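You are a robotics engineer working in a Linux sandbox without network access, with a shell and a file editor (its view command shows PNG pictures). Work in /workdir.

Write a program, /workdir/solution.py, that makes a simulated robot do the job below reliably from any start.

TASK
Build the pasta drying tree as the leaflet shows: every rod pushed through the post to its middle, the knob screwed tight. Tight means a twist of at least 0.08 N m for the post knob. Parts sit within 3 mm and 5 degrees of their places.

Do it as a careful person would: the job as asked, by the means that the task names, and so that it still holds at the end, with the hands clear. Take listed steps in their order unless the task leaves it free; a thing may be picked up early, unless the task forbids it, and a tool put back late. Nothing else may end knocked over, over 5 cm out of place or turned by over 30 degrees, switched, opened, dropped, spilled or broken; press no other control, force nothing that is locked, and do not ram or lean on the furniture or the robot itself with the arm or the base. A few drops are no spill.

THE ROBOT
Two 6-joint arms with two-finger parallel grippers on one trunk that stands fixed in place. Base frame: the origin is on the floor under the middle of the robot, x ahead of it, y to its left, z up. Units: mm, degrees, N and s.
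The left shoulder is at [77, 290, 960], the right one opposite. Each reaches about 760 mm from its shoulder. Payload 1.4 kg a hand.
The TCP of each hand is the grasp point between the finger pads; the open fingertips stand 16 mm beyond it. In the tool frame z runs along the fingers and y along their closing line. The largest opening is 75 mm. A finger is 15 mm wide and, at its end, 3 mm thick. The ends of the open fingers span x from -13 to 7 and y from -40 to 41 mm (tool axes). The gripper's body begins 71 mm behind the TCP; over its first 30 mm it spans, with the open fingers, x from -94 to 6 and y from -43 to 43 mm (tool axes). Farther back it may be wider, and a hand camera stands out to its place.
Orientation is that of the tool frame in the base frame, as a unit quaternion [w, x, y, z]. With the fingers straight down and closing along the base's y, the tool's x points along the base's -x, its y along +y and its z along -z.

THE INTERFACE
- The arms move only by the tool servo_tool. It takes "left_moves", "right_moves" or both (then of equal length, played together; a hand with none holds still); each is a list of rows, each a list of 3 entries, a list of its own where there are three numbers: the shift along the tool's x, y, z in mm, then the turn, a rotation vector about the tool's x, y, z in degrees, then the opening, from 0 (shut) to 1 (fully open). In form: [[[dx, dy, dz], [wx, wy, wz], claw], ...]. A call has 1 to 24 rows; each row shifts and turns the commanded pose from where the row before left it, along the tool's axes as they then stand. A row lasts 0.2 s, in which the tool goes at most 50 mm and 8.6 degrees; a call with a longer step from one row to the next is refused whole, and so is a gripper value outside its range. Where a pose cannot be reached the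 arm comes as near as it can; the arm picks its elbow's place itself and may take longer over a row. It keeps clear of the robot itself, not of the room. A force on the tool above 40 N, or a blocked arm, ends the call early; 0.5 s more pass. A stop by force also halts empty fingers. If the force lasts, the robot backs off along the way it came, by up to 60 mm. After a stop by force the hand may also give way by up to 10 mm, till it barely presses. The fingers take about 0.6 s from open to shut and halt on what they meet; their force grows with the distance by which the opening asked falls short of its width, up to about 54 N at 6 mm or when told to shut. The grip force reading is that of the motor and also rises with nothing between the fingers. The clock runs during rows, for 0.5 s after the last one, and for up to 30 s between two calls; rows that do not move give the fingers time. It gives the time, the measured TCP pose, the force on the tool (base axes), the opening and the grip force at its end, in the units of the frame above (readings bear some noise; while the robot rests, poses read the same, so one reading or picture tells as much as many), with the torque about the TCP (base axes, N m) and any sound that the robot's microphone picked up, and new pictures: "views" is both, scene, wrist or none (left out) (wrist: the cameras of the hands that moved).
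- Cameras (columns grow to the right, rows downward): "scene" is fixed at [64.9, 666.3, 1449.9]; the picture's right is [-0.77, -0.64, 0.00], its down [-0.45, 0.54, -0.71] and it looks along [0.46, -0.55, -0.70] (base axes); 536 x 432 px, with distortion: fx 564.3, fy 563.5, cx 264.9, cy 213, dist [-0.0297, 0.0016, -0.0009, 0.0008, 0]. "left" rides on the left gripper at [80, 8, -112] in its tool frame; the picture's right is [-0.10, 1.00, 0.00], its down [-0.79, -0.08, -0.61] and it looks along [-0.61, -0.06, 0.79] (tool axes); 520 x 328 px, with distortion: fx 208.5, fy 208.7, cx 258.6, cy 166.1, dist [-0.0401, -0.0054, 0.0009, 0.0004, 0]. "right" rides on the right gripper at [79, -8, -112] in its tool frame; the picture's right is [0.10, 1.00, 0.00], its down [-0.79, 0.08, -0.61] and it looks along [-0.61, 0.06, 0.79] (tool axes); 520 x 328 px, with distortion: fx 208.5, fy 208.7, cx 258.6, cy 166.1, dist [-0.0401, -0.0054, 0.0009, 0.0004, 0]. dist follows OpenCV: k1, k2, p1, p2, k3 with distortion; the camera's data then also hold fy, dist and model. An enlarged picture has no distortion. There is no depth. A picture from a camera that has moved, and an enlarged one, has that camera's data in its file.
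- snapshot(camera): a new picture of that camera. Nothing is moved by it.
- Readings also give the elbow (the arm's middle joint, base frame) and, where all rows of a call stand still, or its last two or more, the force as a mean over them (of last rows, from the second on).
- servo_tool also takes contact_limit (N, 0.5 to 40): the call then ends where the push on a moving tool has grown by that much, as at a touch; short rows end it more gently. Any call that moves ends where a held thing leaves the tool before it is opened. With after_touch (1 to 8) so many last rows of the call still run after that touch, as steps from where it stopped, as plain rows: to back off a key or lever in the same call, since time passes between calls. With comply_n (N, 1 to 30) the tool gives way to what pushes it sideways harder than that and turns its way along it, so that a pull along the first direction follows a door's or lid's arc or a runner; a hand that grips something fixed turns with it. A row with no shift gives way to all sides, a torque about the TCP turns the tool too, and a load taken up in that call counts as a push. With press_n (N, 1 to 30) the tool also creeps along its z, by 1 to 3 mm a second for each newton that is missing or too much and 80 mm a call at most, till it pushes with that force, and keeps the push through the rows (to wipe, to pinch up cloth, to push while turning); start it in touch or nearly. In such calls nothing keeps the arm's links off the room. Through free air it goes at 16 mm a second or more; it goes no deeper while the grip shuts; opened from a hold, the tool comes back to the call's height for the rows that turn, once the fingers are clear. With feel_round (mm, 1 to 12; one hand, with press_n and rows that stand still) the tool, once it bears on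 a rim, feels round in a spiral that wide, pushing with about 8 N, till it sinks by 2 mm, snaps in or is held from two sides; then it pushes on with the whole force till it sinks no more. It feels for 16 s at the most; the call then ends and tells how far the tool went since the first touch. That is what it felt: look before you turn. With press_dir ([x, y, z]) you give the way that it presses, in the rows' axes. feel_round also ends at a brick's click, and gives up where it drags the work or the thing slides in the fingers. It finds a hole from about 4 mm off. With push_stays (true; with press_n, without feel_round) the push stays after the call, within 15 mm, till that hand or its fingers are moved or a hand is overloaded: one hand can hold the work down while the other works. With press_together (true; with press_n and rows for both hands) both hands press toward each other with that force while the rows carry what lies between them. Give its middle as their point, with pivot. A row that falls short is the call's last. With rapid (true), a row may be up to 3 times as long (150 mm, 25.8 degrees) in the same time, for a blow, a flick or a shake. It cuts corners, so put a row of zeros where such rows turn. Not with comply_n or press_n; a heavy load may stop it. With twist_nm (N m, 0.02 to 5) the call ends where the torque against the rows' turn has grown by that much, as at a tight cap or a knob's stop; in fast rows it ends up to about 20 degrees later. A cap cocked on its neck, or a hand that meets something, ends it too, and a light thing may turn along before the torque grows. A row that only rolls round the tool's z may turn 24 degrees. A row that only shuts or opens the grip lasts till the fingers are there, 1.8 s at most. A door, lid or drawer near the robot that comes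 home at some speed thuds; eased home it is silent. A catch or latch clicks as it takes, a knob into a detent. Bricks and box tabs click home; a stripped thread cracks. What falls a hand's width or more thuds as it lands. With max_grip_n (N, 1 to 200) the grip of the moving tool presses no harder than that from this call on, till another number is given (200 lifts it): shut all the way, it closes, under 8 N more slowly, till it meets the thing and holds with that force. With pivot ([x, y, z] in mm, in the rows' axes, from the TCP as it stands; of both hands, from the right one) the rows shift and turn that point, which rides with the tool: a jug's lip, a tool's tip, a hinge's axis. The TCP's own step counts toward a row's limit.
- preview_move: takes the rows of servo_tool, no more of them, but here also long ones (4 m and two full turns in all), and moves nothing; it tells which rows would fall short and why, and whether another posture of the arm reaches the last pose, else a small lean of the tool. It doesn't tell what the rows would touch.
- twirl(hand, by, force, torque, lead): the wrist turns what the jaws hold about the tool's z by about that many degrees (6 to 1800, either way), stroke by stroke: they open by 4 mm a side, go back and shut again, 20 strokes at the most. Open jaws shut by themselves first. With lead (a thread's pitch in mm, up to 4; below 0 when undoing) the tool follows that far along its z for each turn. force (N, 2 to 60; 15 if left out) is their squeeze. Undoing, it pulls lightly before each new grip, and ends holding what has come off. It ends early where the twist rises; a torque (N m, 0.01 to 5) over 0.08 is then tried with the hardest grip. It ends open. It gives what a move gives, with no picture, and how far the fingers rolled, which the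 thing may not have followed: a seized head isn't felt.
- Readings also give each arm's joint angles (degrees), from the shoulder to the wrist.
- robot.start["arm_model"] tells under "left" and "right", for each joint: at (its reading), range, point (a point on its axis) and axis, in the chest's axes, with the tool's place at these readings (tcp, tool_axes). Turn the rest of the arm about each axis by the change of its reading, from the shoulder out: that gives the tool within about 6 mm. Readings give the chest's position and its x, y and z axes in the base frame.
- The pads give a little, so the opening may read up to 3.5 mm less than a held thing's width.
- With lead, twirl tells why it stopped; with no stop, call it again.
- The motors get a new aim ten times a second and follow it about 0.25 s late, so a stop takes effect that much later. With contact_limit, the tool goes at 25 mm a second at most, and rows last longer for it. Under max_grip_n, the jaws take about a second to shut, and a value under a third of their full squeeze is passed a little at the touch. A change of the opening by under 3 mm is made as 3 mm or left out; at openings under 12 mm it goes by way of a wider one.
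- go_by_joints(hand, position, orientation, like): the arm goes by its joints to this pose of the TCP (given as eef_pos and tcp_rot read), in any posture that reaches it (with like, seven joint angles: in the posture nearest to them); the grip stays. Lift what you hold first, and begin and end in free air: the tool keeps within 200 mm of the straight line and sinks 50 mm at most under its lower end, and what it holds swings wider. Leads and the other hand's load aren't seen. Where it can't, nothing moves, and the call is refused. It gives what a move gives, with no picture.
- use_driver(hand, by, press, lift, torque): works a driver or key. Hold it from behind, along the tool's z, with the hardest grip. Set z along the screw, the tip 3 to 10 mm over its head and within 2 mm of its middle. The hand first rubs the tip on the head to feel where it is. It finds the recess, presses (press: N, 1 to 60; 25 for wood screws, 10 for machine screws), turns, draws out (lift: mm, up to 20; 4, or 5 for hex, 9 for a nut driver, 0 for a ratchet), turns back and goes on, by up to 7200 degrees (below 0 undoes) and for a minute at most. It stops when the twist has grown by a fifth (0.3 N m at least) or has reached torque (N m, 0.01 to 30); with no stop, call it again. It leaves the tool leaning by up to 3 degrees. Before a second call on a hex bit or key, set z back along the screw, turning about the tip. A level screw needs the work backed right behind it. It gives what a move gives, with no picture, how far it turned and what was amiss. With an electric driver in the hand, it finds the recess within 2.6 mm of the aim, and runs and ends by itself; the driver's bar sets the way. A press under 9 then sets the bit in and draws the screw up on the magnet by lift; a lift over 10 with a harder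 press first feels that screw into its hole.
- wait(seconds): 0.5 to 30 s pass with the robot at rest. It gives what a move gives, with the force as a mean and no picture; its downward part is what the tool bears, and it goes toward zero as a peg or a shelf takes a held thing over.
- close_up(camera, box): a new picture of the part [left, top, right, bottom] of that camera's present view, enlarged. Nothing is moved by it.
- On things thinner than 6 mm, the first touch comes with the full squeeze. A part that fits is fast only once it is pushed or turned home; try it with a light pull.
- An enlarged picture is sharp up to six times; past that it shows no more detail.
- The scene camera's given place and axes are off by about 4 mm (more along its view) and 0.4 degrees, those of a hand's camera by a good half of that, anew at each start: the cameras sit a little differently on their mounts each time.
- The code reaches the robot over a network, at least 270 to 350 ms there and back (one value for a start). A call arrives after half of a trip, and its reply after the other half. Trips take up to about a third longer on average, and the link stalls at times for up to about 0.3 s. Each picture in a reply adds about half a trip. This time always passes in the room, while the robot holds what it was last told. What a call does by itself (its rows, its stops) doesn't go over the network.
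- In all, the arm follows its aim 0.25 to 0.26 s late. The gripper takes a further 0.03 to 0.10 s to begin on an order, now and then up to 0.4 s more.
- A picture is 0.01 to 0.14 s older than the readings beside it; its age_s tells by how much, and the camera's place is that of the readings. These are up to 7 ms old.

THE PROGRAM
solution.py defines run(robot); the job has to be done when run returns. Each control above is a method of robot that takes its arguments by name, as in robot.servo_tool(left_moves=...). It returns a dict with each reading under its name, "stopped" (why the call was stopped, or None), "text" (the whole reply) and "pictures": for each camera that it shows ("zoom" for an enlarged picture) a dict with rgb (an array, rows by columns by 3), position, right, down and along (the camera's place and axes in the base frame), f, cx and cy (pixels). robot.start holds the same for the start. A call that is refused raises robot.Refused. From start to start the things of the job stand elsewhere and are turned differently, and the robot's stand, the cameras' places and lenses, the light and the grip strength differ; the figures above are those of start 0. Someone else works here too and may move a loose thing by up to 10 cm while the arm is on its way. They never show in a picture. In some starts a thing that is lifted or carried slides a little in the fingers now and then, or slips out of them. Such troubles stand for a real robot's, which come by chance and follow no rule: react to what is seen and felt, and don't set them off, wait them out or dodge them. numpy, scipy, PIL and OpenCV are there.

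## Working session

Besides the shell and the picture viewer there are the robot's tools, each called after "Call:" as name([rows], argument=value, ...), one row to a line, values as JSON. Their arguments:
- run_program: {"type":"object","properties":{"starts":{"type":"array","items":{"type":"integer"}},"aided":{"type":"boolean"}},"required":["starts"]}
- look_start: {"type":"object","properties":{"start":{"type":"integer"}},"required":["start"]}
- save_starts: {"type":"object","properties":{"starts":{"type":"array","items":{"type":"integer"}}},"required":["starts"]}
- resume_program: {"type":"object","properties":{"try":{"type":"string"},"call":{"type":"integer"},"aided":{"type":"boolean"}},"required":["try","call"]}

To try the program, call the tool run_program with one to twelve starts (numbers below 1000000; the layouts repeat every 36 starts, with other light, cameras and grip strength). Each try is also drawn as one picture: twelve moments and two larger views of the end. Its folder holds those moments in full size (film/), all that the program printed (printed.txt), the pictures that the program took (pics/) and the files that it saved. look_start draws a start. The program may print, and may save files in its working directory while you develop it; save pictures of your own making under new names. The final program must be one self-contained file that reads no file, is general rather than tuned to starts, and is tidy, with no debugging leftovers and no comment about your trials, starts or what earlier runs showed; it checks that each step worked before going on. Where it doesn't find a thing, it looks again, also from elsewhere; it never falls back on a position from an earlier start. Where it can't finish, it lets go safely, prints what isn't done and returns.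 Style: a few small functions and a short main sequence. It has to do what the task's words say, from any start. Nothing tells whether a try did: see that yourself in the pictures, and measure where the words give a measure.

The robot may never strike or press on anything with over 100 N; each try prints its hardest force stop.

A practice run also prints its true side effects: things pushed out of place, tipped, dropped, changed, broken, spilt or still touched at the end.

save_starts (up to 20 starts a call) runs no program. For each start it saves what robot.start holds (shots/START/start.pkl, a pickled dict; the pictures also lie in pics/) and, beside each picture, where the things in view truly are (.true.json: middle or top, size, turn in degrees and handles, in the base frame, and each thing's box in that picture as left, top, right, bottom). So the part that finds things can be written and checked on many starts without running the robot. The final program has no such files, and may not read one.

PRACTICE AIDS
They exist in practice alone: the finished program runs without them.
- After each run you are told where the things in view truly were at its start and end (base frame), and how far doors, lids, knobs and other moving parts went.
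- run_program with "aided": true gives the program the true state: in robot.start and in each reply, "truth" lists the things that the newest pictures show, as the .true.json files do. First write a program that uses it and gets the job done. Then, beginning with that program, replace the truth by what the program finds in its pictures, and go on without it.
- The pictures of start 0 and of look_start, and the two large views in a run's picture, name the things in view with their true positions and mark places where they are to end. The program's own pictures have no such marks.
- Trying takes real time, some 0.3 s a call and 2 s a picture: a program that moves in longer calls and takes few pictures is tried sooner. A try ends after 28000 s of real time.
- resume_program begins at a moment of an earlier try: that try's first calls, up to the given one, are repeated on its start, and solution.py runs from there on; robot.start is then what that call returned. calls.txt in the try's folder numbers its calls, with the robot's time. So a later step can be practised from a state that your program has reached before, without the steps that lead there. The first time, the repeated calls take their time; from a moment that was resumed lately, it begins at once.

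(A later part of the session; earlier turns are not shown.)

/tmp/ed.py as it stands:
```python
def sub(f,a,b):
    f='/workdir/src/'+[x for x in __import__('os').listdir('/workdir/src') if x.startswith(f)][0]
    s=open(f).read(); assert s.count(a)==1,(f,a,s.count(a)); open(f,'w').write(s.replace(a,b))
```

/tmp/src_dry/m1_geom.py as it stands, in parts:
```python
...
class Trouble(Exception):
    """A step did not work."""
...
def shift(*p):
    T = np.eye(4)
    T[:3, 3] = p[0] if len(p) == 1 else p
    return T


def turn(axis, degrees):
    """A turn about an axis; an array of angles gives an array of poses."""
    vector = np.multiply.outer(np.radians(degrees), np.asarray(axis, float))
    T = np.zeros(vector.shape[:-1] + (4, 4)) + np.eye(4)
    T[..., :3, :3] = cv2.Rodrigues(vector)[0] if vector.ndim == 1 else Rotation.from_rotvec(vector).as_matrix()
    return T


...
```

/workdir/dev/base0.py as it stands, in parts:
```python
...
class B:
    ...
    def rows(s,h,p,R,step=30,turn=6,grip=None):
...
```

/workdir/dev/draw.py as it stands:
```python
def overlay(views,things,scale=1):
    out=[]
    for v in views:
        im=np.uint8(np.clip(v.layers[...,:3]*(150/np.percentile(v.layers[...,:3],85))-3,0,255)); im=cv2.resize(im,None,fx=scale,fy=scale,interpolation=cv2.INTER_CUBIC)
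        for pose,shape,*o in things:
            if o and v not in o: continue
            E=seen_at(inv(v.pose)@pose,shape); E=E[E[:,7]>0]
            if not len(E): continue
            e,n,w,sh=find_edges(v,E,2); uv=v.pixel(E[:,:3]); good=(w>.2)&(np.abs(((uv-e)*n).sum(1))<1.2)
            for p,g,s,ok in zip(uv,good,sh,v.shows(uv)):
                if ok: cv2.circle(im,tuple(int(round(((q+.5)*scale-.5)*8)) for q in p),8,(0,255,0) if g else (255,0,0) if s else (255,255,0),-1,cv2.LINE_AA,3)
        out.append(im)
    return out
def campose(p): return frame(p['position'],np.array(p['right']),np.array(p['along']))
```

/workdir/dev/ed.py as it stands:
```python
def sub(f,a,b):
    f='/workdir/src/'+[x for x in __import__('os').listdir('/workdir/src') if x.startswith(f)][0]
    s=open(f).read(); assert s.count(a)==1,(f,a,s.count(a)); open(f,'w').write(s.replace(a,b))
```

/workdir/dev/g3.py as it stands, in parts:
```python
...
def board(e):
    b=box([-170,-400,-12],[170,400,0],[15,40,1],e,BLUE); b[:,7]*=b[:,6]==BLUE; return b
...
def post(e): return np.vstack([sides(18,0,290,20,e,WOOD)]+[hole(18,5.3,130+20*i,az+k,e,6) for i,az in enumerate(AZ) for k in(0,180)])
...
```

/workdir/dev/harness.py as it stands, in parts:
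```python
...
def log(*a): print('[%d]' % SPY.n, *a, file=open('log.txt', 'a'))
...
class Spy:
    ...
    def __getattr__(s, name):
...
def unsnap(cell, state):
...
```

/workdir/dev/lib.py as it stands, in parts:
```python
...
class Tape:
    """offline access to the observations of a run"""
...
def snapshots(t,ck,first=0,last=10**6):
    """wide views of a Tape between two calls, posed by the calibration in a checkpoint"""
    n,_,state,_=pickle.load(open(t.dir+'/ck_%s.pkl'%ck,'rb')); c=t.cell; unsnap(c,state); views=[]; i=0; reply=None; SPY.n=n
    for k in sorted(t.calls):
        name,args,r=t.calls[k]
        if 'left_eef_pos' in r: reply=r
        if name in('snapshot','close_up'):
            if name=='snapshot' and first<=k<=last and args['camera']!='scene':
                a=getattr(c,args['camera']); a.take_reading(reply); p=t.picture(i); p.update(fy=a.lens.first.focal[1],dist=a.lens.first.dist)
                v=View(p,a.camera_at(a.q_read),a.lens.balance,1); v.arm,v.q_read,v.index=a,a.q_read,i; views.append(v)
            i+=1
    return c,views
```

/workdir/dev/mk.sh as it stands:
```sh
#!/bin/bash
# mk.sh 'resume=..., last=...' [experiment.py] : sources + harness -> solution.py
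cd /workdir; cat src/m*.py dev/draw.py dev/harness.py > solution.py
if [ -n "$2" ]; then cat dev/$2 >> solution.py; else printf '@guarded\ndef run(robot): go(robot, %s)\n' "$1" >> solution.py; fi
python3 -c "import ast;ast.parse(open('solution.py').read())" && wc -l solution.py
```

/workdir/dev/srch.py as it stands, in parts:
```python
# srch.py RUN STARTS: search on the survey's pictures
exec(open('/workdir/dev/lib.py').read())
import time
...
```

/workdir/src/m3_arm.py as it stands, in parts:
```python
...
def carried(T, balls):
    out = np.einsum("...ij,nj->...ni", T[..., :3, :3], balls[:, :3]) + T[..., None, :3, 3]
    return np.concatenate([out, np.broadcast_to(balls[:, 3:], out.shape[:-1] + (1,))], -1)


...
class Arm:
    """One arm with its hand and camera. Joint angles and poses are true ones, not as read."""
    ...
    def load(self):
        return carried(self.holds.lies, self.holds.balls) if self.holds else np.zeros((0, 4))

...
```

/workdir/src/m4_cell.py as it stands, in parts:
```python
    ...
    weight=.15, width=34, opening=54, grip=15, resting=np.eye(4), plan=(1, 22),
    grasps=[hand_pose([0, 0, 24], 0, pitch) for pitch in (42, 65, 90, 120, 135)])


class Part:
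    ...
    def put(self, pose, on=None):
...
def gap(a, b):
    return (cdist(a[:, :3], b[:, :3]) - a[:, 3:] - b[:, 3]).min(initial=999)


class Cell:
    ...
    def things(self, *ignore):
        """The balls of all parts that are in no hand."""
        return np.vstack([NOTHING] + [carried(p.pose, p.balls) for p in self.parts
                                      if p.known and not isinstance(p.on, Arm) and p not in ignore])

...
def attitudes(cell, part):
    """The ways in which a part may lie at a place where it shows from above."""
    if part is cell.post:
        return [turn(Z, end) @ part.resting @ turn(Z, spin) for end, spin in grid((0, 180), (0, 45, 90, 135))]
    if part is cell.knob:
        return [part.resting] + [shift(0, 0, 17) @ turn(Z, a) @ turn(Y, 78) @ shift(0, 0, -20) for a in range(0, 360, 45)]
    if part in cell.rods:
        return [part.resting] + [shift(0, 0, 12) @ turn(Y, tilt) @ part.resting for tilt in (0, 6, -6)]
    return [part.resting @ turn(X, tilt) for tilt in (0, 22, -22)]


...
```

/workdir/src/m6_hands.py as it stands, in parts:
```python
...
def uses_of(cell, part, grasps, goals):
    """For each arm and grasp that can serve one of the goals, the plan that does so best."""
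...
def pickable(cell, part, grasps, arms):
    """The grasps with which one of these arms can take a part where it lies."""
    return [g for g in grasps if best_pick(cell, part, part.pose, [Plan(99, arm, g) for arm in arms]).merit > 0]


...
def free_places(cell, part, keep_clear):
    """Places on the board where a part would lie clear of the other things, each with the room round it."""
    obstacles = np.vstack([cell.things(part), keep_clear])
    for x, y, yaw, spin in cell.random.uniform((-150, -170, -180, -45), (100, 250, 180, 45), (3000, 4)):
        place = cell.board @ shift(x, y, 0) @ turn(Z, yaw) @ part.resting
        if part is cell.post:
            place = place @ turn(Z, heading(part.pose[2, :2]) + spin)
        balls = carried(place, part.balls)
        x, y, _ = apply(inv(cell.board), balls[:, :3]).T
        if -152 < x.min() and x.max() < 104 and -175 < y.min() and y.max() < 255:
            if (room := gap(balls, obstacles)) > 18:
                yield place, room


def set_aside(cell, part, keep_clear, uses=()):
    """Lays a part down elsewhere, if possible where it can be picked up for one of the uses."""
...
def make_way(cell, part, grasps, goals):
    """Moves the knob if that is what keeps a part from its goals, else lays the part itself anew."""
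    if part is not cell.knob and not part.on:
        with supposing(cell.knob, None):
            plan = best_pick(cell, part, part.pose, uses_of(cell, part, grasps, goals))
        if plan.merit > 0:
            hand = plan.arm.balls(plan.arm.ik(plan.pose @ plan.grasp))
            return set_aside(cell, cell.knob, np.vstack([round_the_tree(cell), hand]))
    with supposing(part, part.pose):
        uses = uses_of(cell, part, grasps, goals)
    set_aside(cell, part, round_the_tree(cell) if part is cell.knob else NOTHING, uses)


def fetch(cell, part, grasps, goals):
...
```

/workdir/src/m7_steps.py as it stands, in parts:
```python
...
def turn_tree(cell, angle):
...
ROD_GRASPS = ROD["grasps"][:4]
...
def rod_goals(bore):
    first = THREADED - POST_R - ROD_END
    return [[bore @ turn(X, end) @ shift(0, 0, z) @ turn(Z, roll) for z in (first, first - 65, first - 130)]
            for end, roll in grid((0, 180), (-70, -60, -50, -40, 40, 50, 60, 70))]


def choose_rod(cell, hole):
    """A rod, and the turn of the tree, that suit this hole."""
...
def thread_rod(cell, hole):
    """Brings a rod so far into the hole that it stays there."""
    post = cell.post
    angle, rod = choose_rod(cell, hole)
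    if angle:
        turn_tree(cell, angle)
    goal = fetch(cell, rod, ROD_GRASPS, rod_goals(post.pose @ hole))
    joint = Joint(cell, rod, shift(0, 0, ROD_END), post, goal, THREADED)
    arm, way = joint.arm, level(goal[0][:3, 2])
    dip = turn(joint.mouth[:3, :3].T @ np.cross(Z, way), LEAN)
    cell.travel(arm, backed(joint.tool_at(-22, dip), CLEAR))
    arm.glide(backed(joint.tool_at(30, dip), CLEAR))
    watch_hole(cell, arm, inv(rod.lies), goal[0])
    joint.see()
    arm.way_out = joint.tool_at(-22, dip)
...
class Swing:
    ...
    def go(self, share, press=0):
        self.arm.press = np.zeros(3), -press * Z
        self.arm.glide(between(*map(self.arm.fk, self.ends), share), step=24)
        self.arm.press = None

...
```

```bash
cd /workdir; cat > /tmp/e4.py <<'E'
exec(open('/workdir/dev/ed.py').read())
sub('m7','''    angle, rod = choose_rod(cell, hole)
    if angle:
        turn_tree(cell, angle)
''','''    for _ in range(3):      # the tree may lag behind the hand that turns it
        angle, rod = choose_rod(cell, hole)
        turn_tree(cell, angle)
        if not angle or uses_of(cell, rod, ROD_GRASPS, rod_goals(post.pose @ hole)):
            break
''')
sub('m6','''        uses = uses_of(cell, part, grasps, goals)
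    set_aside(''','''        uses = uses_of(cell, part, grasps, goals)
    if not uses and not part.on:
        raise Trouble(f"no hand reaches the place for the {part.name}")
    set_aside(''')
E
python3 /tmp/e4.py; cat > dev/pk.py <<'E'
# pk.py knob|rod|post|foot RUN START CK: how many random lying poses can be picked
exec(open('/workdir/dev/lib.py').read())
what,run,s,ck=sys.argv[1:5]; t=Tape(int(run),int(s)); c=t.cell; unsnap(c,pickle.load(open(t.dir+'/ck_%s.pkl'%ck,'rb'))[2])
for a in c.arms: a.base=a.usual_base
p=dict(knob=c.knob,post=c.post,foot=c.cross).get(what) or [r for r in c.rods if r.on is None][0]; p.put(None); rng=np.random.default_rng(1); bad=[]; n=0; few=0
while n<40:
    x,y,yaw=rng.uniform((-150,-380,-180),(150,380,180))
    pose=c.board@shift(x,y,0)@turn(Z,yaw)@(attitudes(c,p)[1] if what=='knob' else p.resting@turn(Z,rng.uniform(0,360)*(what=='post')))
    if gap(carried(pose,p.balls),c.things())<0: continue
    n+=1; p.put(pose); g=pickable(c,p,p.grasps,c.arms)
    if not g: bad.append((*pose[:2,3].astype(int).tolist(),int(yaw),int(gap(carried(pose,p.balls),c.things(p)))))
    p.put(None)
print(what,s,'board',c.board[:2,3].round(),'site',c.site[:2,3].round(),'bad',len(bad),bad)
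E
(for a in "knob 39 1 14" "knob 39 15 14" "foot 39 15 3" "post 39 15 4"; do python3 dev/pk.py $a; done > /tmp/a.txt 2>&1 & for a in "rod 39 1 10" "rod 39 15 10" "rod 39 5 12"; do python3 dev/pk.py $a; done > /tmp/b.txt 2>&1; wait); cat /tmp/a.txt /tmp/b.txt | cut -c1-420
```

```text
knob 1 board [335.  15.] site [330.   0.] bad 23 [(449, -121, -27, 45), (282, 253, -70, 137), (242, -183, 90, 51), (457, 178, 14, 95), (282, -245, 169, 119), (178, 44, -14, 13), (217, 109, 126, 44), (369, -184, 122, 64), (422, -239, 108, 122), (247, -316, 127, 181), (429, 302, -10, 190), (402, 288, -78, 146), (449, -250, -6, 164), (211, 139, 150, 71), (428, 289, 57, 186), (267, 239, -103, 126), (204, 132, -43, 35), (
knob 15 board [531.  15.] site [461.   0.] bad 23 [(650, -117, -27, 135), (612, -58, 17, 61), (367, 200, 13, 83), (469, 251, -70, 94), (505, -252, -34, 137), (445, -186, 90, 43), (647, 182, 14, 148), (527, -291, 44, 157), (373, 38, -14, 0), (572, -183, 122, 64), (627, -236, 108, 142), (615, 305, -10, 232), (588, 289, -78, 181), (655, -246, -6, 200), (634, -52, 32, 70), (614, 292, 57, 225), (455, 236, -103, 77), (576,
foot 15 board [531.  15.] site [461.   0.] bad 3 [(603, 172, -113, 2), (651, 222, -137, 1), (616, 164, -116, 3)]
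post 15 board [531.  15.] site [461.   0.] bad 11 [(497, -142, 15, 11), (604, 263, -156, 0), (596, 246, -172, 11), (750, 323, -137, 1), (748, 315, -137, 5), (568, 233, -41, 0), (486, 138, -11, 18), (538, 84, -28, 8), (527, 247, -21, 3), (538, -40, -14, 6), (776, 86, 174, 8)]
rod 1 board [335.  15.] site [330.   0.] bad 1 [(208, 8, -103, 9)]
rod 15 board [531.  15.] site [461.   0.] bad 1 [(683, -177, -87, 7)]
rod 5 board [433. -10.] site [400.   0.] bad 0 []
```

```bash
cd /workdir; cat > /tmp/e5.py <<'E'
exec(open('/workdir/dev/ed.py').read())
sub('m4','''for pitch in (42, 65, 90, 120, 135)])
''','''for pitch in (42, 65, 90, 120, 135, 12, -12, 168, 192)])
TOPPLED = shift(0, 0, 17) @ turn(Y, 78) @ shift(0, 0, -20)      # the knob, when it lies on its side
''')
sub('m4','''        return [part.resting] + [shift(0, 0, 17) @ turn(Z, a) @ turn(Y, 78) @ shift(0, 0, -20) for a in range(0, 360, 45)]
''','''        return [part.resting] + [turn(Z, a) @ TOPPLED for a in range(0, 360, 45)]
''')
sub('m6','''        place = cell.board @ shift(x, y, 0) @ turn(Z, yaw) @ part.resting
''','''        toppled = part is cell.knob and part.pose[2, 2] < .7 and spin > 20     # it may need a turn before it can be stood
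        place = cell.board @ shift(x, y, 0) @ turn(Z, yaw) @ (TOPPLED if toppled else part.resting)
''')
E
python3 /tmp/e5.py; (python3 dev/pk.py knob 39 1 14; python3 dev/pk.py knob 39 15 14) | cut -c1-300; (python3 dev/dry.py 0 1 2 3 4 5 6 7 8 9 > /tmp/a.txt 2>&1 & python3 dev/dry.py 10 11 12 13 14 15 16 17 18 19 > /tmp/b.txt 2>&1 &) ; sleep 500; cat /tmp/a.txt /tmp/b.txt | cut -d'|' -f1-3 | cut -c1-200
```

```text
knob 1 board [335.  15.] site [330.   0.] bad 4 [(178, 44, -14, 13), (217, 109, 126, 44), (211, 139, 150, 71), (204, 132, -43, 35)]
knob 15 board [531.  15.] site [461.   0.] bad 6 [(612, -58, 17, 61), (647, 182, 14, 148), (373, 38, -14, 0), (655, -246, -6, 200), (634, -52, 32, 70), (460, -137, 27, 0)]
0 [484.  43.] [414.  13.  72.] 80 s 36 0 0 0 0 0 0 48 | knob | r29 l29 l24 r23 l31 r30 l21 r25 l30 r29 r28 l21 
1 [334.  14.] [329.   0.  72.] 118 s 54 6 -36 0 0 6 -24 72 | knob knob | r26 l26 l20 r30 l32 r29 l32 r22 l32 r31 r30 l22 
2 [434.  11.] [400.   0.  72.] 96 s 36 -48 0 12 36 0 -18 0 | knob | r29 l29 l27 r22 r28 r17 l29 r25 l30 r32 l21 l22 
3 [521.  73.] [451.  43.  72.] 93 s 0 0 0 0 36 0 0 -30 | knob | r29 l29 l28 r19 r31 r20 l31 r25 l31 r19 l27 r8 
4 [484. -18.] [414.   0. -36.] 86 s 0 0 0 0 0 -30 0 0 | cross foot | l29 l14 r30 r27 l23 r20 r21 r27 l28 r19 l14 r19 
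10 [372.  40.] [367.  10.  84.] 93 s 48 0 -42 0 0 12 -24 78 | knob | l26 l29 l21 r31 l32 r32 l32 r18 l32 r32 r31 l22 
11 [432. -24.] [400.   0.  60.] 90 s 0 0 0 12 36 0 -18 66 | cross foot | r29 l29 l22 l22 r20 r17 l28 r25 l30 r32 r29 r21 
12 [380. -12.] [375.   0.  72.] 102 s 60 0 -36 0 0 6 -24 72 | knob | l29 l29 l24 r32 l32 r32 l29 r25 l32 r32 r28 r22 
13 [474. -13.] [404.   0.  60.] 88 s 0 0 0 0 0 0 -42 0 | knob | r29 l29 l26 r19 r30 r17 l31 r18 r31 l19 l19 r21 
14 [379.  28.] [374.   0.  84.] 97 s 48 0 -48 0 24 0 -30 72 | knob | l29 l29 l23 r32 l32 r29 l32 r31 l32 r32 r28 l22 
```

```bash
cd /workdir; cat > dev/x1.py <<'E'
# stress test: parts are let fall soon after they are picked
RATE = .25
FALL = dict(rows=None, picking=False)
_pick = pick
def pick(cell, part, plan):
    FALL.update(picking=part, rows=None)
    try: _pick(cell, part, plan)
    finally: FALL['picking'] = False
_sf = Arm.set_fingers
def set_fingers(self, opening, **k):
    FALL['rows'] = None
    _sf(self, opening, **k)
    if opening == 0 and FALL['picking']:
        rng = np.random.default_rng(int(SPY.last['t'] * 10) + int(abs(self.as_read[1, 3]) * 10))
        part = FALL['picking']
        if rng.random() < (RATE if part.name == 'rod' else RATE * 1.4): FALL.update(rows=int(rng.integers(3, 25)), claw=part.opening / 75, name=part.name)
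Arm.set_fingers = set_fingers
def servo_tool(s, **k):
    call = s.__getattr__('servo_tool')
    if FALL['rows'] is None: return call(**k)
    key = [a for a in k if a.endswith('_moves')][0]; rows = k[key]
    if rows[0][2] > 0: return call(**k)
    if FALL['rows'] >= len(rows):
        FALL['rows'] -= len(rows); return call(**k)
    j, FALL['rows'] = FALL['rows'], None
    r = call(**{key: rows[:j] + [[a, b, FALL['claw']] for a, b, _ in rows[j:j + 2]]})
    r = call(**{key: [[[0, 0, 0], [0, 0, 0], 0]] * 2})
    log('LET FALL', FALL['name'], 'at', np.array(r[key[:-5] + 'eef_pos']))
    return dict(r, stopped='the held thing left the tool')
Spy.servo_tool = servo_tool
@guarded
def run(robot): go(robot, **ARGS)
ARGS = {}
E
sleep 420; cat /tmp/a.txt /tmp/b.txt | cut -d'|' -f1-3 | cut -c1-200 | grep -v "^[0-4] \|^1[0-4] "; dev/mk.sh '' x1.py
```

```text
5 [432.  -9.] [400.   0.  72.] 91 s 0 -18 30 0 24 0 -18 66 |  | l29 l29 l25 l22 r26 r23 l30 r25 l30 r32 r29 r21 
6 [389.  11.] [384.   0.  84.] 98 s 42 6 -36 0 0 6 -24 72 | knob | l29 l29 l22 r27 l32 r32 l30 r25 l32 r32 r28 r22 
7 [ 373. -114.] [368.   0.  24.] 97 s 18 0 -24 -12 6 0 48 -66 | knob cross foot | l28 r29 r16 l32 r32 l23 r32 l32 r24 r27 r30 r22 
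8 [486. -23.] [416.   0. -36.] 92 s 0 0 0 0 0 -30 0 0 | knob | l29 l14 r30 r27 l24 r20 r21 r27 l28 r19 l15 r20 
15 [529.  14.] [459.   0.  12.] 84 s -30 0 -36 -6 0 0 -24 54 | knob | l29 l32 r31 r32 l27 r31 l26 r27 l26 r32 r26 l18 
16 [326. -81.] [321.   0.  36.] 110 s 12 0 -36 -6 12 0 42 -66 | knob | r29 l26 l10 l32 r32 l26 r32 l32 r32 r31 r26 r22 
17 [437. -53.] [400.   0.  60.] 92 s 0 0 0 12 36 0 -12 54 | cross foot | r29 r28 l26 l22 r29 r17 l30 r25 l30 r30 r30 r21 
18 [478.   6.] [408.   0. -48.] 90 s 0 0 0 18 0 -36 0 -42 |  | l29 l18 l23 r25 l26 r24 r22 r27 l28 r23 l26 r21 
2427 solution.py
```

Call:
run_program(starts=[36,38,42,44,48,49,50,54,39,51], aided=true)

```text
start 36: the program ran to its end; ended at 2569 s after 1651 calls; force stops 0; side effects: none; picture: runs/041_start36/film.png
truly, at the start (base frame, mm): lower foot middle [411.0, 28.0, 764.0], turned 4.0 degrees; cross foot middle [450.0, 241.0, 764.0], turned 10.0 degrees; drilled post middle [622.0, 46.0, 774.0], turned -138.0 degrees; drying rod middle [488.0, 398.0, 765.0], turned -1.0 degrees; drying rod middle [487.0, 358.0, 765.0], turned -1.0 degrees; drying rod middle [487.0, 318.0, 765.0], turned -1.0 degrees; drying rod middle [482.0, -152.0, 765.0], turned -1.0 degrees; drying rod middle [481.0, -192.0, 765.0], turned -1.0 degrees; drying rod middle [481.0, -232.0, 765.0], turned -1.0 degrees; drying rod middle [480.0, -272.0, 765.0], turned -1.0 degrees; drying rod middle [480.0, -312.0, 765.0], turned -1.0 degrees; post knob middle [397.0, -80.0, 771.0], turned 164.0 degrees; dowel board middle [484.0, 43.0, 757.0], turned -91.0 degrees
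truly, at the end (base frame, mm): lower foot middle [414.0, 15.0, 764.0], turned -46.0 degrees; cross foot middle [414.0, 15.0, 764.0], turned -135.0 degrees; drilled post middle [414.0, 15.0, 916.0], turned -47.0 degrees; drying rod middle [414.0, 15.0, 1005.0], turned 65.0 degrees; drying rod middle [414.0, 14.0, 965.0], turned 87.0 degrees; drying rod middle [414.0, 15.0, 925.0], turned -138.0 degrees; drying rod middle [413.0, 15.0, 905.0], turned -47.0 degrees; drying rod middle [414.0, 15.0, 945.0], turned -3.0 degrees; drying rod middle [414.0, 15.0, 985.0], turned -24.0 degrees; drying rod middle [413.0, 15.0, 1025.0], turned 20.0 degrees; drying rod middle [413.0, 16.0, 1045.0], turned -69.0 degrees; post knob middle [414.0, 15.0, 1085.0], turned 135.0 degrees; dowel board middle [484.0, 43.0, 757.0], turned -91.0 degrees
the left arm was stopped: the held thing left the tool
the right arm was stopped: the held thing left the tool
the left arm was stopped: the held thing left the tool

start 38: the program ran to its end; ended at 1273 s after 781 calls; force stops 0; side effects: pasta knob is still touched; picture: runs/041_start38/film.png
truly, at the start (base frame, mm): lower foot middle [357.0, 51.0, 764.0], turned -123.0 degrees; cross foot middle [362.0, 211.0, 764.0], turned 175.0 degrees; drilled post middle [572.0, 18.0, 774.0], turned -136.0 degrees; drying rod middle [431.0, 366.0, 765.0], turned 1.0 degrees; drying rod middle [431.0, 326.0, 765.0], turned 1.0 degrees; drying rod middle [432.0, 286.0, 765.0], turned 1.0 degrees; drying rod middle [437.0, -184.0, 765.0], turned 1.0 degrees; drying rod middle [437.0, -224.0, 765.0], turned 1.0 degrees; drying rod middle [437.0, -264.0, 765.0], turned 1.0 degrees; drying rod middle [438.0, -304.0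, 765.0], turned 1.0 degrees; drying rod middle [438.0, -344.0, 765.0], turned 1.0 degrees; post knob middle [451.0, -106.0, 771.0], turned -86.0 degrees; dowel board middle [434.0, 11.0, 757.0], turned -89.0 degrees
truly, at the end (base frame, mm): lower foot middle [357.0, 51.0, 764.0], turned -123.0 degrees; cross foot middle [362.0, 211.0, 764.0], turned 175.0 degrees; drilled post middle [572.0, 18.0, 774.0], turned -137.0 degrees; drying rod middle [431.0, 366.0, 765.0], turned 1.0 degrees; drying rod middle [431.0, 326.0, 765.0], turned 1.0 degrees; drying rod middle [432.0, 286.0, 765.0], turned 1.0 degrees; drying rod middle [437.0, -184.0, 765.0], turned 1.0 degrees; drying rod middle [437.0, -224.0, 765.0], turned 1.0 degrees; drying rod middle [437.0, -264.0, 765.0], turned 1.0 degrees; drying rod middle [438.0, -304.0, 765.0], turned 1.0 degrees; drying rod middle [438.0, -344.0, 765.0], turned 1.0 degrees; post knob middle [105.0, 28.0, 157.0], turned 124.0 degrees; dowel board middle [434.0, 11.0, 757.0], turned -89.0 degrees
the left arm was stopped: the held thing left the tool
the right arm was stopped: the held thing left the tool
the knob was not found
the knob was not found
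the knob was not found
the knob was not found
the knob was not found
the knob was not found
FAILED lay the lower foot

start 42: the program ran to its end; ended at 1701 s after 940 calls; force stops 0; side effects: none; picture: runs/041_start42/film.png
truly, at the start (base frame, mm): lower foot middle [339.0, 22.0, 764.0], turned -26.0 degrees; cross foot middle [358.0, 216.0, 764.0], turned 0.0 degrees; drilled post middle [527.0, 16.0, 774.0], turned -137.0 degrees; drying rod middle [388.0, 366.0, 765.0], turned 0.0 degrees; drying rod middle [388.0, 326.0, 765.0], turned 0.0 degrees; drying rod middle [388.0, 286.0, 765.0], turned 0.0 degrees; drying rod middle [390.0, -184.0, 765.0], turned 0.0 degrees; drying rod middle [390.0, -224.0, 765.0], turned 0.0 degrees; drying rod middle [390.0, -264.0, 765.0], turned 0.0 degrees; drying rod middle [390.0, -304.0, 765.0], turned 0.0 degrees; drying rod middle [390.0, -344.0, 765.0], turned 0.0 degrees; post knob middle [444.0, -119.0, 771.0], turned -154.0 degrees; dowel board middle [389.0, 11.0, 757.0], turned -90.0 degrees
truly, at the end (base frame, mm): lower foot middle [389.0, -3.0, 764.0], turned -83.0 degrees; cross foot middle [389.0, -3.0, 764.0], turned 8.0 degrees; drilled post middle [389.0, -3.0, 916.0], turned -84.0 degrees; drying rod middle [388.0, 366.0, 765.0], turned 0.0 degrees; drying rod middle [388.0, 326.0, 765.0], turned 0.0 degrees; drying rod middle [387.0, -3.0, 925.0], turned 7.0 degrees; drying rod middle [388.0, -1.0, 905.0], turned -83.0 degrees; drying rod middle [555.0, -241.0, 757.0], turned -31.0 degrees; drying rod middle [390.0, -264.0, 765.0], turned 0.0 degrees; drying rod middle [390.0, -304.0, 765.0], turned 0.0 degrees; drying rod middle [390.0, -344.0, 765.0],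 turned 0.0 degrees; post knob middle [241.0, -120.0, 771.0], turned 104.0 degrees; dowel board middle [389.0, 11.0, 757.0], turned -90.0 degrees
the left arm was stopped: the held thing left the tool
the left arm was stopped: the held thing left the tool
the left arm was stopped: the held thing left the tool
the right arm was stopped: the held thing left the tool
the right arm was stopped: the held thing left the tool
the rod is not in the hand
the rod is not in the hand
the right arm was stopped: stopped in row 3 (right hand): the held thing left the tool; the commanded pose is now the measured one
the rod is not in the hand
the rod cannot be moved
the rod cannot be moved
the rod cannot be moved
FAILED fit rod 3

start 44: the program ran to its end; ended at 4103 s after 2222 calls; force stops 0; side effects: none; picture: runs/041_start44/film.png
truly, at the start (base frame, mm): lower foot middle [442.0, 53.0, 764.0], turned 167.0 degrees; cross foot middle [479.0, 181.0, 764.0], turned -180.0 degrees; drilled post middle [624.0, -18.0, 774.0], turned -137.0 degrees; drying rod middle [488.0, 332.0, 765.0], turned 0.0 degrees; drying rod middle [488.0, 292.0, 765.0], turned 0.0 degrees; drying rod middle [487.0, 252.0, 765.0], turned 0.0 degrees; drying rod middle [485.0, -218.0, 765.0], turned 0.0 degrees; drying rod middle [485.0, -258.0, 765.0], turned 0.0 degrees; drying rod middle [485.0, -298.0, 765.0], turned 0.0 degrees; drying rod middle [484.0, -338.0, 765.0], turned 0.0 degrees; drying rod middle [484.0, -378.0, 765.0], turned 0.0 degrees; post knob middle [526.0, -68.0, 771.0], turned -68.0 degrees; dowel board middle [486.0, -23.0, 757.0], turned -90.0 degrees
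truly, at the end (base frame, mm): lower foot middle [414.0, 3.0, 764.0], turned -166.0 degrees; cross foot middle [414.0, 3.0, 764.0], turned 104.0 degrees; drilled post middle [414.0, 3.0, 916.0], turned 14.0 degrees; drying rod middle [413.0, 3.0, 985.0], turned 37.0 degrees; drying rod middle [414.0, 4.0, 945.0], turned -120.0 degrees; drying rod middle [413.0, 3.0, 905.0], turned 13.0 degrees; drying rod middle [414.0, 3.0, 925.0], turned 104.0 degrees; drying rod middle [414.0, 3.0, 1005.0], turned -54.0 degrees; drying rod middle [414.0, 4.0, 965.0], turned -30.0 degrees; drying rod middle [414.0, 4.0, 1025.0], turned -98.0 degrees; drying rod middle [414.0, 3.0, 1045.0], turned -9.0 degrees; post knob middle [718.0, -197.0, 756.0], turned 59.0 degrees
the left arm was stopped: the held thing left the tool
the left arm was stopped: stopped in row 8 (left hand): the held thing left the tool; the commanded pose is now the measured one
the right arm was stopped: the held thing left the tool
the right arm was stopped: the held thing left the tool
the knob was not found
the knob was not found
the knob was not found
the knob was not found
the knob was not found
the knob was not found
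the knob was not found
FAILED screw the knob on

start 48: the program ran to its end; ended at 510 s after 272 calls; force stops 0; side effects: none; picture: runs/041_start48/film.png
truly, at the start (base frame, mm): lower foot middle [366.0, 8.0, 764.0], turned -37.0 degrees; cross foot middle [352.0, 193.0, 764.0], turned -1.0 degrees; drilled post middle [518.0, -9.0, 774.0], turned -138.0 degrees; drying rod middle [383.0, 343.0, 765.0], turned -1.0 degrees; drying rod middle [383.0, 303.0, 765.0], turned -1.0 degrees; drying rod middle [383.0, 263.0, 765.0], turned -1.0 degrees; drying rod middle [378.0, -207.0, 765.0], turned -1.0 degrees; drying rod middle [378.0, -247.0, 765.0], turned -1.0 degrees; drying rod middle [377.0, -287.0, 765.0], turned -1.0 degrees; drying rod middle [377.0, -327.0, 765.0], turned -1.0 degrees; drying rod middle [377.0, -367.0, 765.0], turned -1.0 degrees; post knob middle [396.0, -136.0, 771.0], turned -8.0 degrees; dowel board middle [380.0, -12.0, 757.0], turned -91.0 degrees
truly, at the end (base frame, mm): lower foot middle [374.0, 4.0, 764.0], turned -109.0 degrees; cross foot middle [374.0, 3.0, 764.0], turned -19.0 degrees; drilled post middle [549.0, -28.0, 778.0], turned 32.0 degrees; drying rod middle [383.0, 343.0, 765.0], turned -1.0 degrees; drying rod middle [383.0, 303.0, 765.0], turned -1.0 degrees; drying rod middle [382.0, 263.0, 765.0], turned -1.0 degrees; drying rod middle [378.0, -207.0, 765.0], turned -1.0 degrees; drying rod middle [378.0, -247.0, 765.0], turned -1.0 degrees; drying rod middle [377.0, -287.0, 765.0], turned -1.0 degrees; drying rod middle [377.0, -327.0, 765.0], turned -1.0 degrees; drying rod middle [376.0, -367.0, 765.0], turned -1.0 degrees; post knob middle [230.0, -142.0, 771.0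], turned -74.0 degrees; dowel board middle [380.0, -12.0, 757.0], turned -91.0 degrees
the left arm was stopped: the held thing left the tool
the right arm was stopped: the held thing left the tool
the post cannot be moved
the post cannot be moved
the post cannot be moved
the post cannot be moved
the post cannot be moved
the post cannot be moved
FAILED stand the post

start 49: the program ran to its end; ended at 3243 s after 2049 calls; force stops 0; side effects: none; picture: runs/041_start49/film.png
truly, at the start (base frame, mm): lower foot middle [363.0, 0.0, 764.0], turned -97.0 degrees; cross foot middle [445.0, 174.0, 764.0], turned 170.0 degrees; drilled post middle [612.0, -9.0, 774.0], turned -137.0 degrees; drying rod middle [475.0, 342.0, 765.0], turned 0.0 degrees; drying rod middle [475.0, 302.0, 765.0], turned 0.0 degrees; drying rod middle [474.0, 262.0, 765.0], turned 0.0 degrees; drying rod middle [473.0, -208.0, 765.0], turned 0.0 degrees; drying rod middle [473.0, -248.0, 765.0], turned 0.0 degrees; drying rod middle [473.0, -288.0, 765.0], turned 0.0 degrees; drying rod middle [473.0, -328.0, 765.0], turned 0.0 degrees; drying rod middle [472.0, -368.0, 765.0], turned 0.0 degrees; post knob middle [545.0, -46.0, 771.0], turned 30.0 degrees; dowel board middle [474.0, -13.0, 757.0], turned -90.0 degrees
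truly, at the end (base frame, mm): lower foot middle [405.0, 3.0, 764.0], turned 174.0 degrees; cross foot middle [405.0, 3.0, 764.0], turned 84.0 degrees; drilled post middle [405.0, 3.0, 916.0], turned 173.0 degrees; drying rod middle [405.0, 3.0, 1025.0], turned -119.0 degrees; drying rod middle [405.0, 3.0, 1045.0], turned -29.0 degrees; drying rod middle [406.0, 2.0, 965.0], turned -52.0 degrees; drying rod middle [403.0, 3.0, 905.0], turned -8.0 degrees; drying rod middle [405.0, 2.0, 925.0], turned -97.0 degrees; drying rod middle [405.0, 3.0, 1005.0], turned -74.0 degrees; drying rod middle [404.0, 2.0, 945.0], turned 39.0 degrees; drying rod middle [404.0, 3.0, 985.0], turned 15.0 degrees; post knob middle [405.0, 3.0, 1085.0], turned 159.0 degrees
the right arm was stopped: the held thing left the tool
the right arm was stopped: stopped in row 7 (right hand): the held thing left the tool; the commanded pose is now the measured one
the right arm was stopped: the held thing left the tool
the left arm was stopped: the held thing left the tool
the left arm was stopped: the held thing left the tool
the left arm was stopped: the held thing left the tool
the right arm was stopped: the held thing left the tool
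the right arm was stopped: the held thing left the tool
the left arm was stopped: the held thing left the tool
the right arm was stopped: the held thing left the tool
the knob missed the stud
the knob missed the stud
the knob missed the stud
the rod is not where it was

start 50: the program ran to its end; ended at 3288 s after 2011 calls; force stops 0; side effects: none; picture: runs/041_start50/film.png
truly, at the start (base frame, mm): lower foot middle [313.0, 42.0, 764.0], turned -84.0 degrees; cross foot middle [349.0, 233.0, 764.0], turned 0.0 degrees; drilled post middle [517.0, 34.0, 774.0], turned -137.0 degrees; drying rod middle [378.0, 383.0, 765.0], turned 0.0 degrees; drying rod middle [378.0, 343.0, 765.0], turned 0.0 degrees; drying rod middle [378.0, 303.0, 765.0], turned 0.0 degrees; drying rod middle [380.0, -167.0, 765.0], turned 0.0 degrees; drying rod middle [380.0, -207.0, 765.0], turned 0.0 degrees; drying rod middle [380.0, -247.0, 765.0], turned 0.0 degrees; drying rod middle [380.0, -287.0, 765.0], turned 0.0 degrees; drying rod middle [381.0, -327.0, 765.0], turned 0.0 degrees; post knob middle [441.0, -73.0, 771.0], turned -120.0 degrees; dowel board middle [379.0, 28.0, 757.0], turned -90.0 degrees; drying tree leaflet middle [696.0, 246.0, 873.0], turned -86.0 degrees
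truly, at the end (base frame, mm): lower foot middle [367.0, -19.0, 764.0], turned -120.0 degrees; cross foot middle [367.0, -19.0, 764.0], turned -30.0 degrees; drilled post middle [367.0, -19.0, 916.0], turned -121.0 degrees; drying rod middle [369.0, -19.0, 1005.0], turned -9.0 degrees; drying rod middle [367.0, -19.0, 1045.0], turned 37.0 degrees; drying rod middle [367.0, -19.0, 965.0], turned 14.0 degrees; drying rod middle [367.0, -19.0, 905.0], turned -121.0 degrees; drying rod middle [368.0, -19.0, 925.0], turned -31.0 degrees; drying rod middle [368.0, -20.0, 945.0], turned -76.0 degrees; drying rod middle [368.0, -18.0, 985.0], turned -99.0 degrees; drying rod middle [369.0, -20.0, 1025.0], turned -54.0 degrees; post knob middle [367.0, -19.0, 1085.0], turned 4.0 degrees; dowel board middle [379.0, 28.0, 757.0], turned -90.0 degrees
the right arm was stopped: stopped in row 16 (right hand): the held thing left the tool; the commanded pose is now the measured one
the lower foot is not where it was
the right arm was stopped: the held thing left the tool
the right arm was stopped: the held thing left the tool
the right arm was stopped: the held thing left the tool
the right arm was stopped: the held thing left the tool
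the rod does not go into its hole
the left arm was stopped: the held thing left the tool

start 54: the program ran to its end; ended at 981 s after 585 calls; force stops 0; side effects: pasta rod3 is still touched; picture: runs/041_start54/film.png
truly, at the start (base frame, mm): lower foot middle [391.0, -27.0, 764.0], turned 62.0 degrees; cross foot middle [444.0, 210.0, 764.0], turned 1.0 degrees; drilled post middle [616.0, 14.0, 774.0], turned -136.0 degrees; drying rod middle [470.0, 361.0, 765.0], turned 1.0 degrees; drying rod middle [471.0, 321.0, 765.0], turned 1.0 degrees; drying rod middle [472.0, 281.0, 765.0], turned 1.0 degrees; drying rod middle [483.0, -189.0, 765.0], turned 1.0 degrees; drying rod middle [484.0, -229.0, 765.0], turned 1.0 degrees; drying rod middle [485.0, -269.0, 765.0], turned 1.0 degrees; drying rod middle [486.0, -309.0, 765.0], turned 1.0 degrees; drying rod middle [486.0, -349.0, 765.0], turned 1.0 degrees; post knob middle [558.0, -88.0, 771.0], turned 101.0 degrees; dowel board middle [478.0, 6.0, 757.0], turned -89.0 degrees
truly, at the end (base frame, mm): lower foot middle [410.0, 15.0, 764.0], turned 75.0 degrees; cross foot middle [410.0, 15.0, 764.0], turned -15.0 degrees; drilled post middle [410.0, 15.0, 916.0], turned -105.0 degrees; drying rod middle [471.0, 361.0, 765.0], turned 1.0 degrees; drying rod middle [410.0, 15.0, 905.0], turned -104.0 degrees; drying rod middle [472.0, 281.0, 765.0], turned 1.0 degrees; drying rod middle [497.0, -5.0, 927.0], turned 23.0 degrees; drying rod middle [484.0, -229.0, 765.0], turned 1.0 degrees; drying rod middle [485.0, -269.0, 765.0], turned 1.0 degrees; drying rod middle [486.0, -309.0, 765.0], turned 1.0 degrees; drying rod middle [487.0, -349.0, 765.0], turned 1.0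 degrees; post knob middle [558.0, -88.0, 771.0], turned 101.0 degrees; dowel board middle [479.0, 6.0, 757.0], turned -89.0 degrees; drying tree leaflet middle [799.0, 111.0, 873.0], turned -85.0 degrees
the cross foot is not where it was
the left arm was stopped: the held thing left the tool
the rod is not where it was
the rod is not where it was
the rod is not where it was
the rod is not where it was
the rod is not where it was
the rod is not where it was
the rod is not where it was
the rod is not where it was
FAILED fit rod 2

start 39: the program ran to its end; ended at 781 s after 424 calls; force stops 0; side effects: none; picture: runs/041_start39/film.png
truly, at the start (base frame, mm): lower foot middle [467.0, 57.0, 764.0], turned 47.0 degrees; cross foot middle [491.0, 278.0, 764.0], turned 0.0 degrees; drilled post middle [659.0, 78.0, 774.0], turned -137.0 degrees; drying rod middle [522.0, 428.0, 765.0], turned 0.0 degrees; drying rod middle [522.0, 388.0, 765.0], turned 0.0 degrees; drying rod middle [521.0, 348.0, 765.0], turned 0.0 degrees; drying rod middle [521.0, -122.0, 765.0], turned 0.0 degrees; drying rod middle [521.0, -162.0, 765.0], turned 0.0 degrees; drying rod middle [521.0, -202.0, 765.0], turned 0.0 degrees; drying rod middle [521.0, -242.0, 765.0], turned 0.0 degrees; drying rod middle [520.0, -282.0, 765.0], turned 0.0 degrees; post knob middle [550.0, -81.0, 771.0], turned 53.0 degrees; dowel board middle [521.0, 73.0, 757.0], turned -90.0 degrees
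truly, at the end (base frame, mm): lower foot middle [447.0, 43.0, 764.0], turned 72.0 degrees; cross foot middle [447.0, 44.0, 764.0], turned -18.0 degrees; drilled post middle [666.0, -102.0, 770.0], turned -108.0 degrees; drying rod middle [522.0, 428.0, 765.0], turned 0.0 degrees; drying rod middle [522.0, 388.0, 765.0], turned 0.0 degrees; drying rod middle [522.0, 348.0, 765.0], turned 0.0 degrees; drying rod middle [521.0, -122.0, 765.0], turned 0.0 degrees; drying rod middle [521.0, -162.0, 765.0], turned 0.0 degrees; drying rod middle [521.0, -202.0, 765.0], turned 0.0 degrees; drying rod middle [521.0, -242.0, 765.0], turned 0.0 degrees; drying rod middle [521.0, -282.0, 765.0], turned 0.0 degrees; post knob middle [551.0, -104.0, 771.0], turned 65.0 degrees
the right arm was stopped: the held thing left the tool
the left arm was stopped: the held thing left the tool
the left arm was stopped: the held thing left the tool
the left arm was stopped: stopped in row 17 (left hand): the held thing left the tool; the commanded pose is now the measured one
the post was not found
the post cannot be moved
the post cannot be moved
the post cannot be moved
the post cannot be moved
FAILED stand the post

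start 51: the program ran to its end; ended at 432 s after 247 calls; force stops 0; side effects: none; picture: runs/041_start51/film.png
truly, at the start (base frame, mm): lower foot middle [481.0, -51.0, 764.0], turned 113.0 degrees; cross foot middle [551.0, 428.0, 760.0], turned -179.0 degrees; drilled post middle [667.0, 22.0, 774.0], turned -136.0 degrees; drying rod middle [523.0, 369.0, 765.0], turned 1.0 degrees; drying rod middle [524.0, 329.0, 765.0], turned 1.0 degrees; drying rod middle [524.0, 289.0, 765.0], turned 1.0 degrees; drying rod middle [532.0, -181.0, 765.0], turned 1.0 degrees; drying rod middle [533.0, -221.0, 765.0], turned 1.0 degrees; drying rod middle [534.0, -261.0, 765.0], turned 1.0 degrees; drying rod middle [534.0, -301.0, 765.0], turned 1.0 degrees; drying rod middle [535.0, -341.0, 765.0], turned 1.0 degrees; post knob middle [363.0, -79.0, 771.0], turned -138.0 degrees; orange middle [231.0, 728.0, 832.0], turned -86.0 degrees; apple middle [298.0, 754.0, 827.0], turned -160.0 degrees; apple middle [224.0, 774.0, 891.0], turned -2.0 degrees; mandarin middle [289.0, 779.0, 878.0], turned 160.0 degrees
truly, at the end (base frame, mm): lower foot middle [459.0, 0.0, 764.0], turned -167.0 degrees; cross foot middle [594.0, 302.0, 777.0], turned -179.0 degrees; drilled post middle [667.0, 22.0, 774.0], turned -136.0 degrees; drying rod middle [523.0, 369.0, 765.0], turned 1.0 degrees; drying rod middle [523.0, 330.0, 765.0], turned 1.0 degrees; drying rod middle [524.0, 288.0, 765.0], turned 1.0 degrees; drying rod middle [532.0, -181.0, 765.0], turned 1.0 degrees; drying rod middle [533.0, -221.0, 765.0], turned 1.0 degrees; drying rod middle [534.0, -261.0, 765.0], turned 1.0 degrees; drying rod middle [534.0, -301.0, 765.0], turned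 1.0 degrees; drying rod middle [535.0, -341.0, 765.0], turned 1.0 degrees; post knob middle [526.0, 200.0, 771.0], turned 148.0 degrees
the left arm was stopped: the held thing left the tool
the right arm was stopped: the held thing left the tool
the left arm was stopped: the held thing left the tool
the cross foot cannot be moved
the cross foot cannot be moved
the cross foot cannot be moved
the cross foot cannot be moved
the cross foot cannot be moved
the cross foot cannot be moved
the cross foot cannot be moved
FAILED mount the cross foot
```

```bash
cd /workdir; for s in 42 48 54 39 51; do echo "== $s"; grep -E "LET FALL|TROUBLE|found|look closely|said|CRASH" runs/041_start$s/log.txt | sed 's/the commanded pose is now.*//; s/ [a-z_]*:[0-9]*//g' | cut -c1-150 | uniq -f1 | tail -n 22; done
```

```text
== 42
[634] TROUBLE the right arm was the held thing left the tool
[637] look closely rod [543.1 275.6 768.6  69.4  67.2 -71.4] 0.31
[662] look closely rod [552.4 -44.  769.7  69.4  69.1 -69.5] 0.31
[686] look closely rod [542.3 295.5 765.4  72.   61.8 -77.8] 0.4
[709] look closely rod [ 561.6 -146.1  768.7   74.4   73.5  -66.7] 0.4
[731] look closely rod [ 536.6 -114.3  768.6   72.    61.2  -78.9] 0.33
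[760] look closely rod [ 293.9 -316.   747.7   70.2   70.9  -68. ] 0.25
[785] look closely rod [561.2 214.8 758.   69.4  69.1 -69.5] 0.4
[810] look closely rod [ 552.4 -238.8  755.    24.    93.   -21.9] 0.3
[824] found rod [ 555.9 -244.8  756.8   24.6   87.4  -24.7] False true [ 555 -242  757] y-31 t90 err [ 1. -3.  1.]
[835] TROUBLE the rod is not in the hand
[839] look closely rod [ 555.1 -246.   752.7   24.2   86.1  -24.8] 0.52
[855] found rod [ 556.4 -245.1  755.7   24.5   87.2  -24.7] False true [ 555 -242  757] y-31 t90 err [ 1. -3.  1.]
[866] TROUBLE the rod is not in the hand
[870] look closely rod [ 541.9 -237.1  752.9   24.5   87.3  -24.6] 0.5
[887] found rod [ 556.8 -243.8  752.8   24.5   87.7  -24.4] True true [ 555 -242  757] y-31 t90 err [ 2. -2. -4.]
[898]    said ['stopped in row 3 (right hand): the held thing left the tool; 
[899] TROUBLE the right arm was stopped in row 3 (right hand): the held thing left the tool; 
[914] TROUBLE the rod is not in the hand
[917] look closely rod [ 555.  -242.1  755.1   24.4   87.4  -24.5] 0.46
[931] found rod [ 556.  -242.5  751.    24.4   88.   -24.4] True true [ 555 -241  757] y-31 t90 err [ 1. -2. -6.]
[931] TROUBLE the rod cannot be moved
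== 48
[81] found knob [ 396.8 -137.9  751.8   -0.8    0.4   -0.9] False true [ 396 -136  771] y-8 t0 err [ 1. -2.  0.]
[81] found cross foot [352.4 191.5 763.4  -0.4  -0.1  -0.5] False true [352 193 764] y-1 t0 err [ 0. -1.  0.]
[81] found lower foot [366.7   6.4 763.9  -0.4  -0.1 -36.5] False true [366   8 764] y-37 t0 err [ 1. -2.  0.]
[189] LET FALL post at [531.5  12.2 940.9]
[190] TROUBLE the left arm was the held thing left the tool
[194] look closely post [514.5  75.9 771.2  71.8 -71.9  81.1] 0.59
[215] found post [512.5  78.7 778.   68.3 -80.9  86.4] True true [530 -60 775] y13 t92 err [ 2.  0. -2.]
[229] LET FALL post at [446.2  12.  872.4]
[230] TROUBLE the right arm was the held thing left the tool
[234] look closely post [ 606.5 -128.5  773.2  -89.9    9.7   58.8] 0.26
[253] found post [474.8  89.2 793.5 -23.2 114.6 -96.5] True true [549 -28 778] y32 t98 err [ 2.  1. -1.]
[253] TROUBLE the post cannot be moved
== 54
[81] found knob [559.6 -88.2 752.3   0.5  -0.1  -0.4] False true [558 -88 771] y101 t0 err [ 2. -0.  0.]
[81] found cross foot [445.2 209.8 763.8   0.4  -0.2   1.3] False true [444 210 764] y1 t0 err [ 1. -0.  0.]
[81] found lower foot [393.2 -27.3 763.9  -0.7  -0.5  62.3] False true [391 -27 764] y62 t0 err [ 2. -0.  0.]
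[104] TROUBLE the cross foot is not where it was
[107] look closely cross foot [428.7 150.5 759.7  -2.2   0.7  -0.5] 0.62
[125] found cross foot [426.  150.4 765.    0.6   0.2  -0.6] False true [425 151 764] y0 t0 err [ 1. -1.  0.]
[264]    said ['heard: thud']
[265] LET FALL rod at [ 437.7  178.1 1067.9]
[266] TROUBLE the left arm was the held thing left the tool
[270] look closely rod [521.4 128.8 752.4  24.   89.5 -23.3] 0.65
[289] found rod [519.5 130.9 757.8  24.6  86.7 -25. ] False true [518 130 757] y-32 t141 err [2. 1. 1.]
[490] TROUBLE the rod is not where it was
== 39
[77] found lower foot [466.7  58.1 763.7  -0.6  -0.1  47.4] False true [467  57 764] y47 t0 err [-0.  1.  0.]
[77] found cross foot [489.1 279.7 763.5   1.2  -0.1   0.3] False true [491 278 764] y0 t0 err [-2.  2.  0.]
[93] LET FALL lower foot at [460.1 102.3 824.1]
[94] TROUBLE the right arm was the held thing left the tool
[98] look closely lower foot [449.1  46.1 762.4   0.1  -1.8  71.7] 0.65
[116] found lower foot [448.6  42.9 762.4  -1.5  -1.2  72.6] False true [447  42 764] y72 t0 err [2. 1. 0.]
[175] LET FALL post at [661.2 135.4 843.2]
[176] TROUBLE the left arm was the held thing left the tool
[180] look closely post [ 663.9  204.8  770.4   40.1  100.9 -102.1] 0.54
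[201] found post [ 659.8  206.2  776.2   39.8  102.  -101.4] False true [660  63 774] y-180 t90 err [ 2.  3. -4.]
[237] LET FALL post at [605.6  48.3 852.3]
[238] TROUBLE the left arm was the held thing left the tool
[242] look closely post [621.7  -8.2 766.4 -90.5  -6.5   0. ] 0.48
[259] found post [620.  -13.  770.4 -88.5 -16.   -9.1] False true [608 124 770] y4 t90 err [1. 3. 0.]
[275]    said ['stopped in row 17 (left hand): the held thing left the tool; 
[276] TROUBLE the left arm was stopped in row 17 (left hand): the held thing left the tool; 
[301] look closely post [ 745.2 -122.7  771.4 -100.7  -24.9   89. ] 0.42
[360] TROUBLE the post was not found
[362] look closely post [ 743.4 -122.   767.7  -76.2  -56.4   56.1] 0.36
[394] look closely post [532.3 -56.9 771.4 -20.1  91.5 -46.4] 0.51
[415] found post [537.2 -58.3 764.6 -13.5  90.8 -41. ] False true [ 666 -102  770] y-108 t90 err [5. 1. 0.]
[415] TROUBLE the post cannot be moved
== 51
[81] found knob [364.5 -79.2 752.2  -1.2  -0.4  -0.4] False true [363 -79 771] y-138 t0 err [ 2. -0.  0.]
[81] found lower foot [482.8 -51.1 763.9   0.9  -0.4 -67.2] False true [481 -51 764] y113 t0 err [ 2. -0.  0.]
[81] found cross foot [552.9 429.7 759.1 -21.6  -0.6   0.8] True true [551 428 760] y-179 t22 err [ 2.  2. -1.]
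[114] LET FALL lower foot at [418.   -6.1 818.4]
[115] TROUBLE the left arm was the held thing left the tool
[119] look closely lower foot [463.5 -18.3 763.7   0.5  -1.2 -20. ] 0.56
[136] found lower foot [462.2 -16.5 763.8   1.7  -0.4 -19.6] False true [461 -17 764] y160 t0 err [1. 1. 0.]
[148] LET FALL lower foot at [506.5 -28.3 829.7]
[149] TROUBLE the right arm was the held thing left the tool
[152] look closely lower foot [461.2 -17.1 762.6   0.9  -0.9 -19.8] 0.67
[166] found lower foot [462.6 -18.7 765.2   0.2  -0.1 -20.1] False true [459 -18 764] y160 t0 err [ 4. -1.  0.]
[198]    said ['heard: thud']
[199] LET FALL cross foot at [627.9 279.9 891.7]
[200] TROUBLE the left arm was the held thing left the tool
[213] look closely cross foot [606.2 289.3 753.9 -24.7  -2.6   1.1] 0.55
[227] found cross foot [559.7 316.2 763.8 -28.    0.1   0.7] True true [594 302 777] y-179 t29 err [-34.  14. -13.]
[227] TROUBLE the cross foot cannot be moved
```

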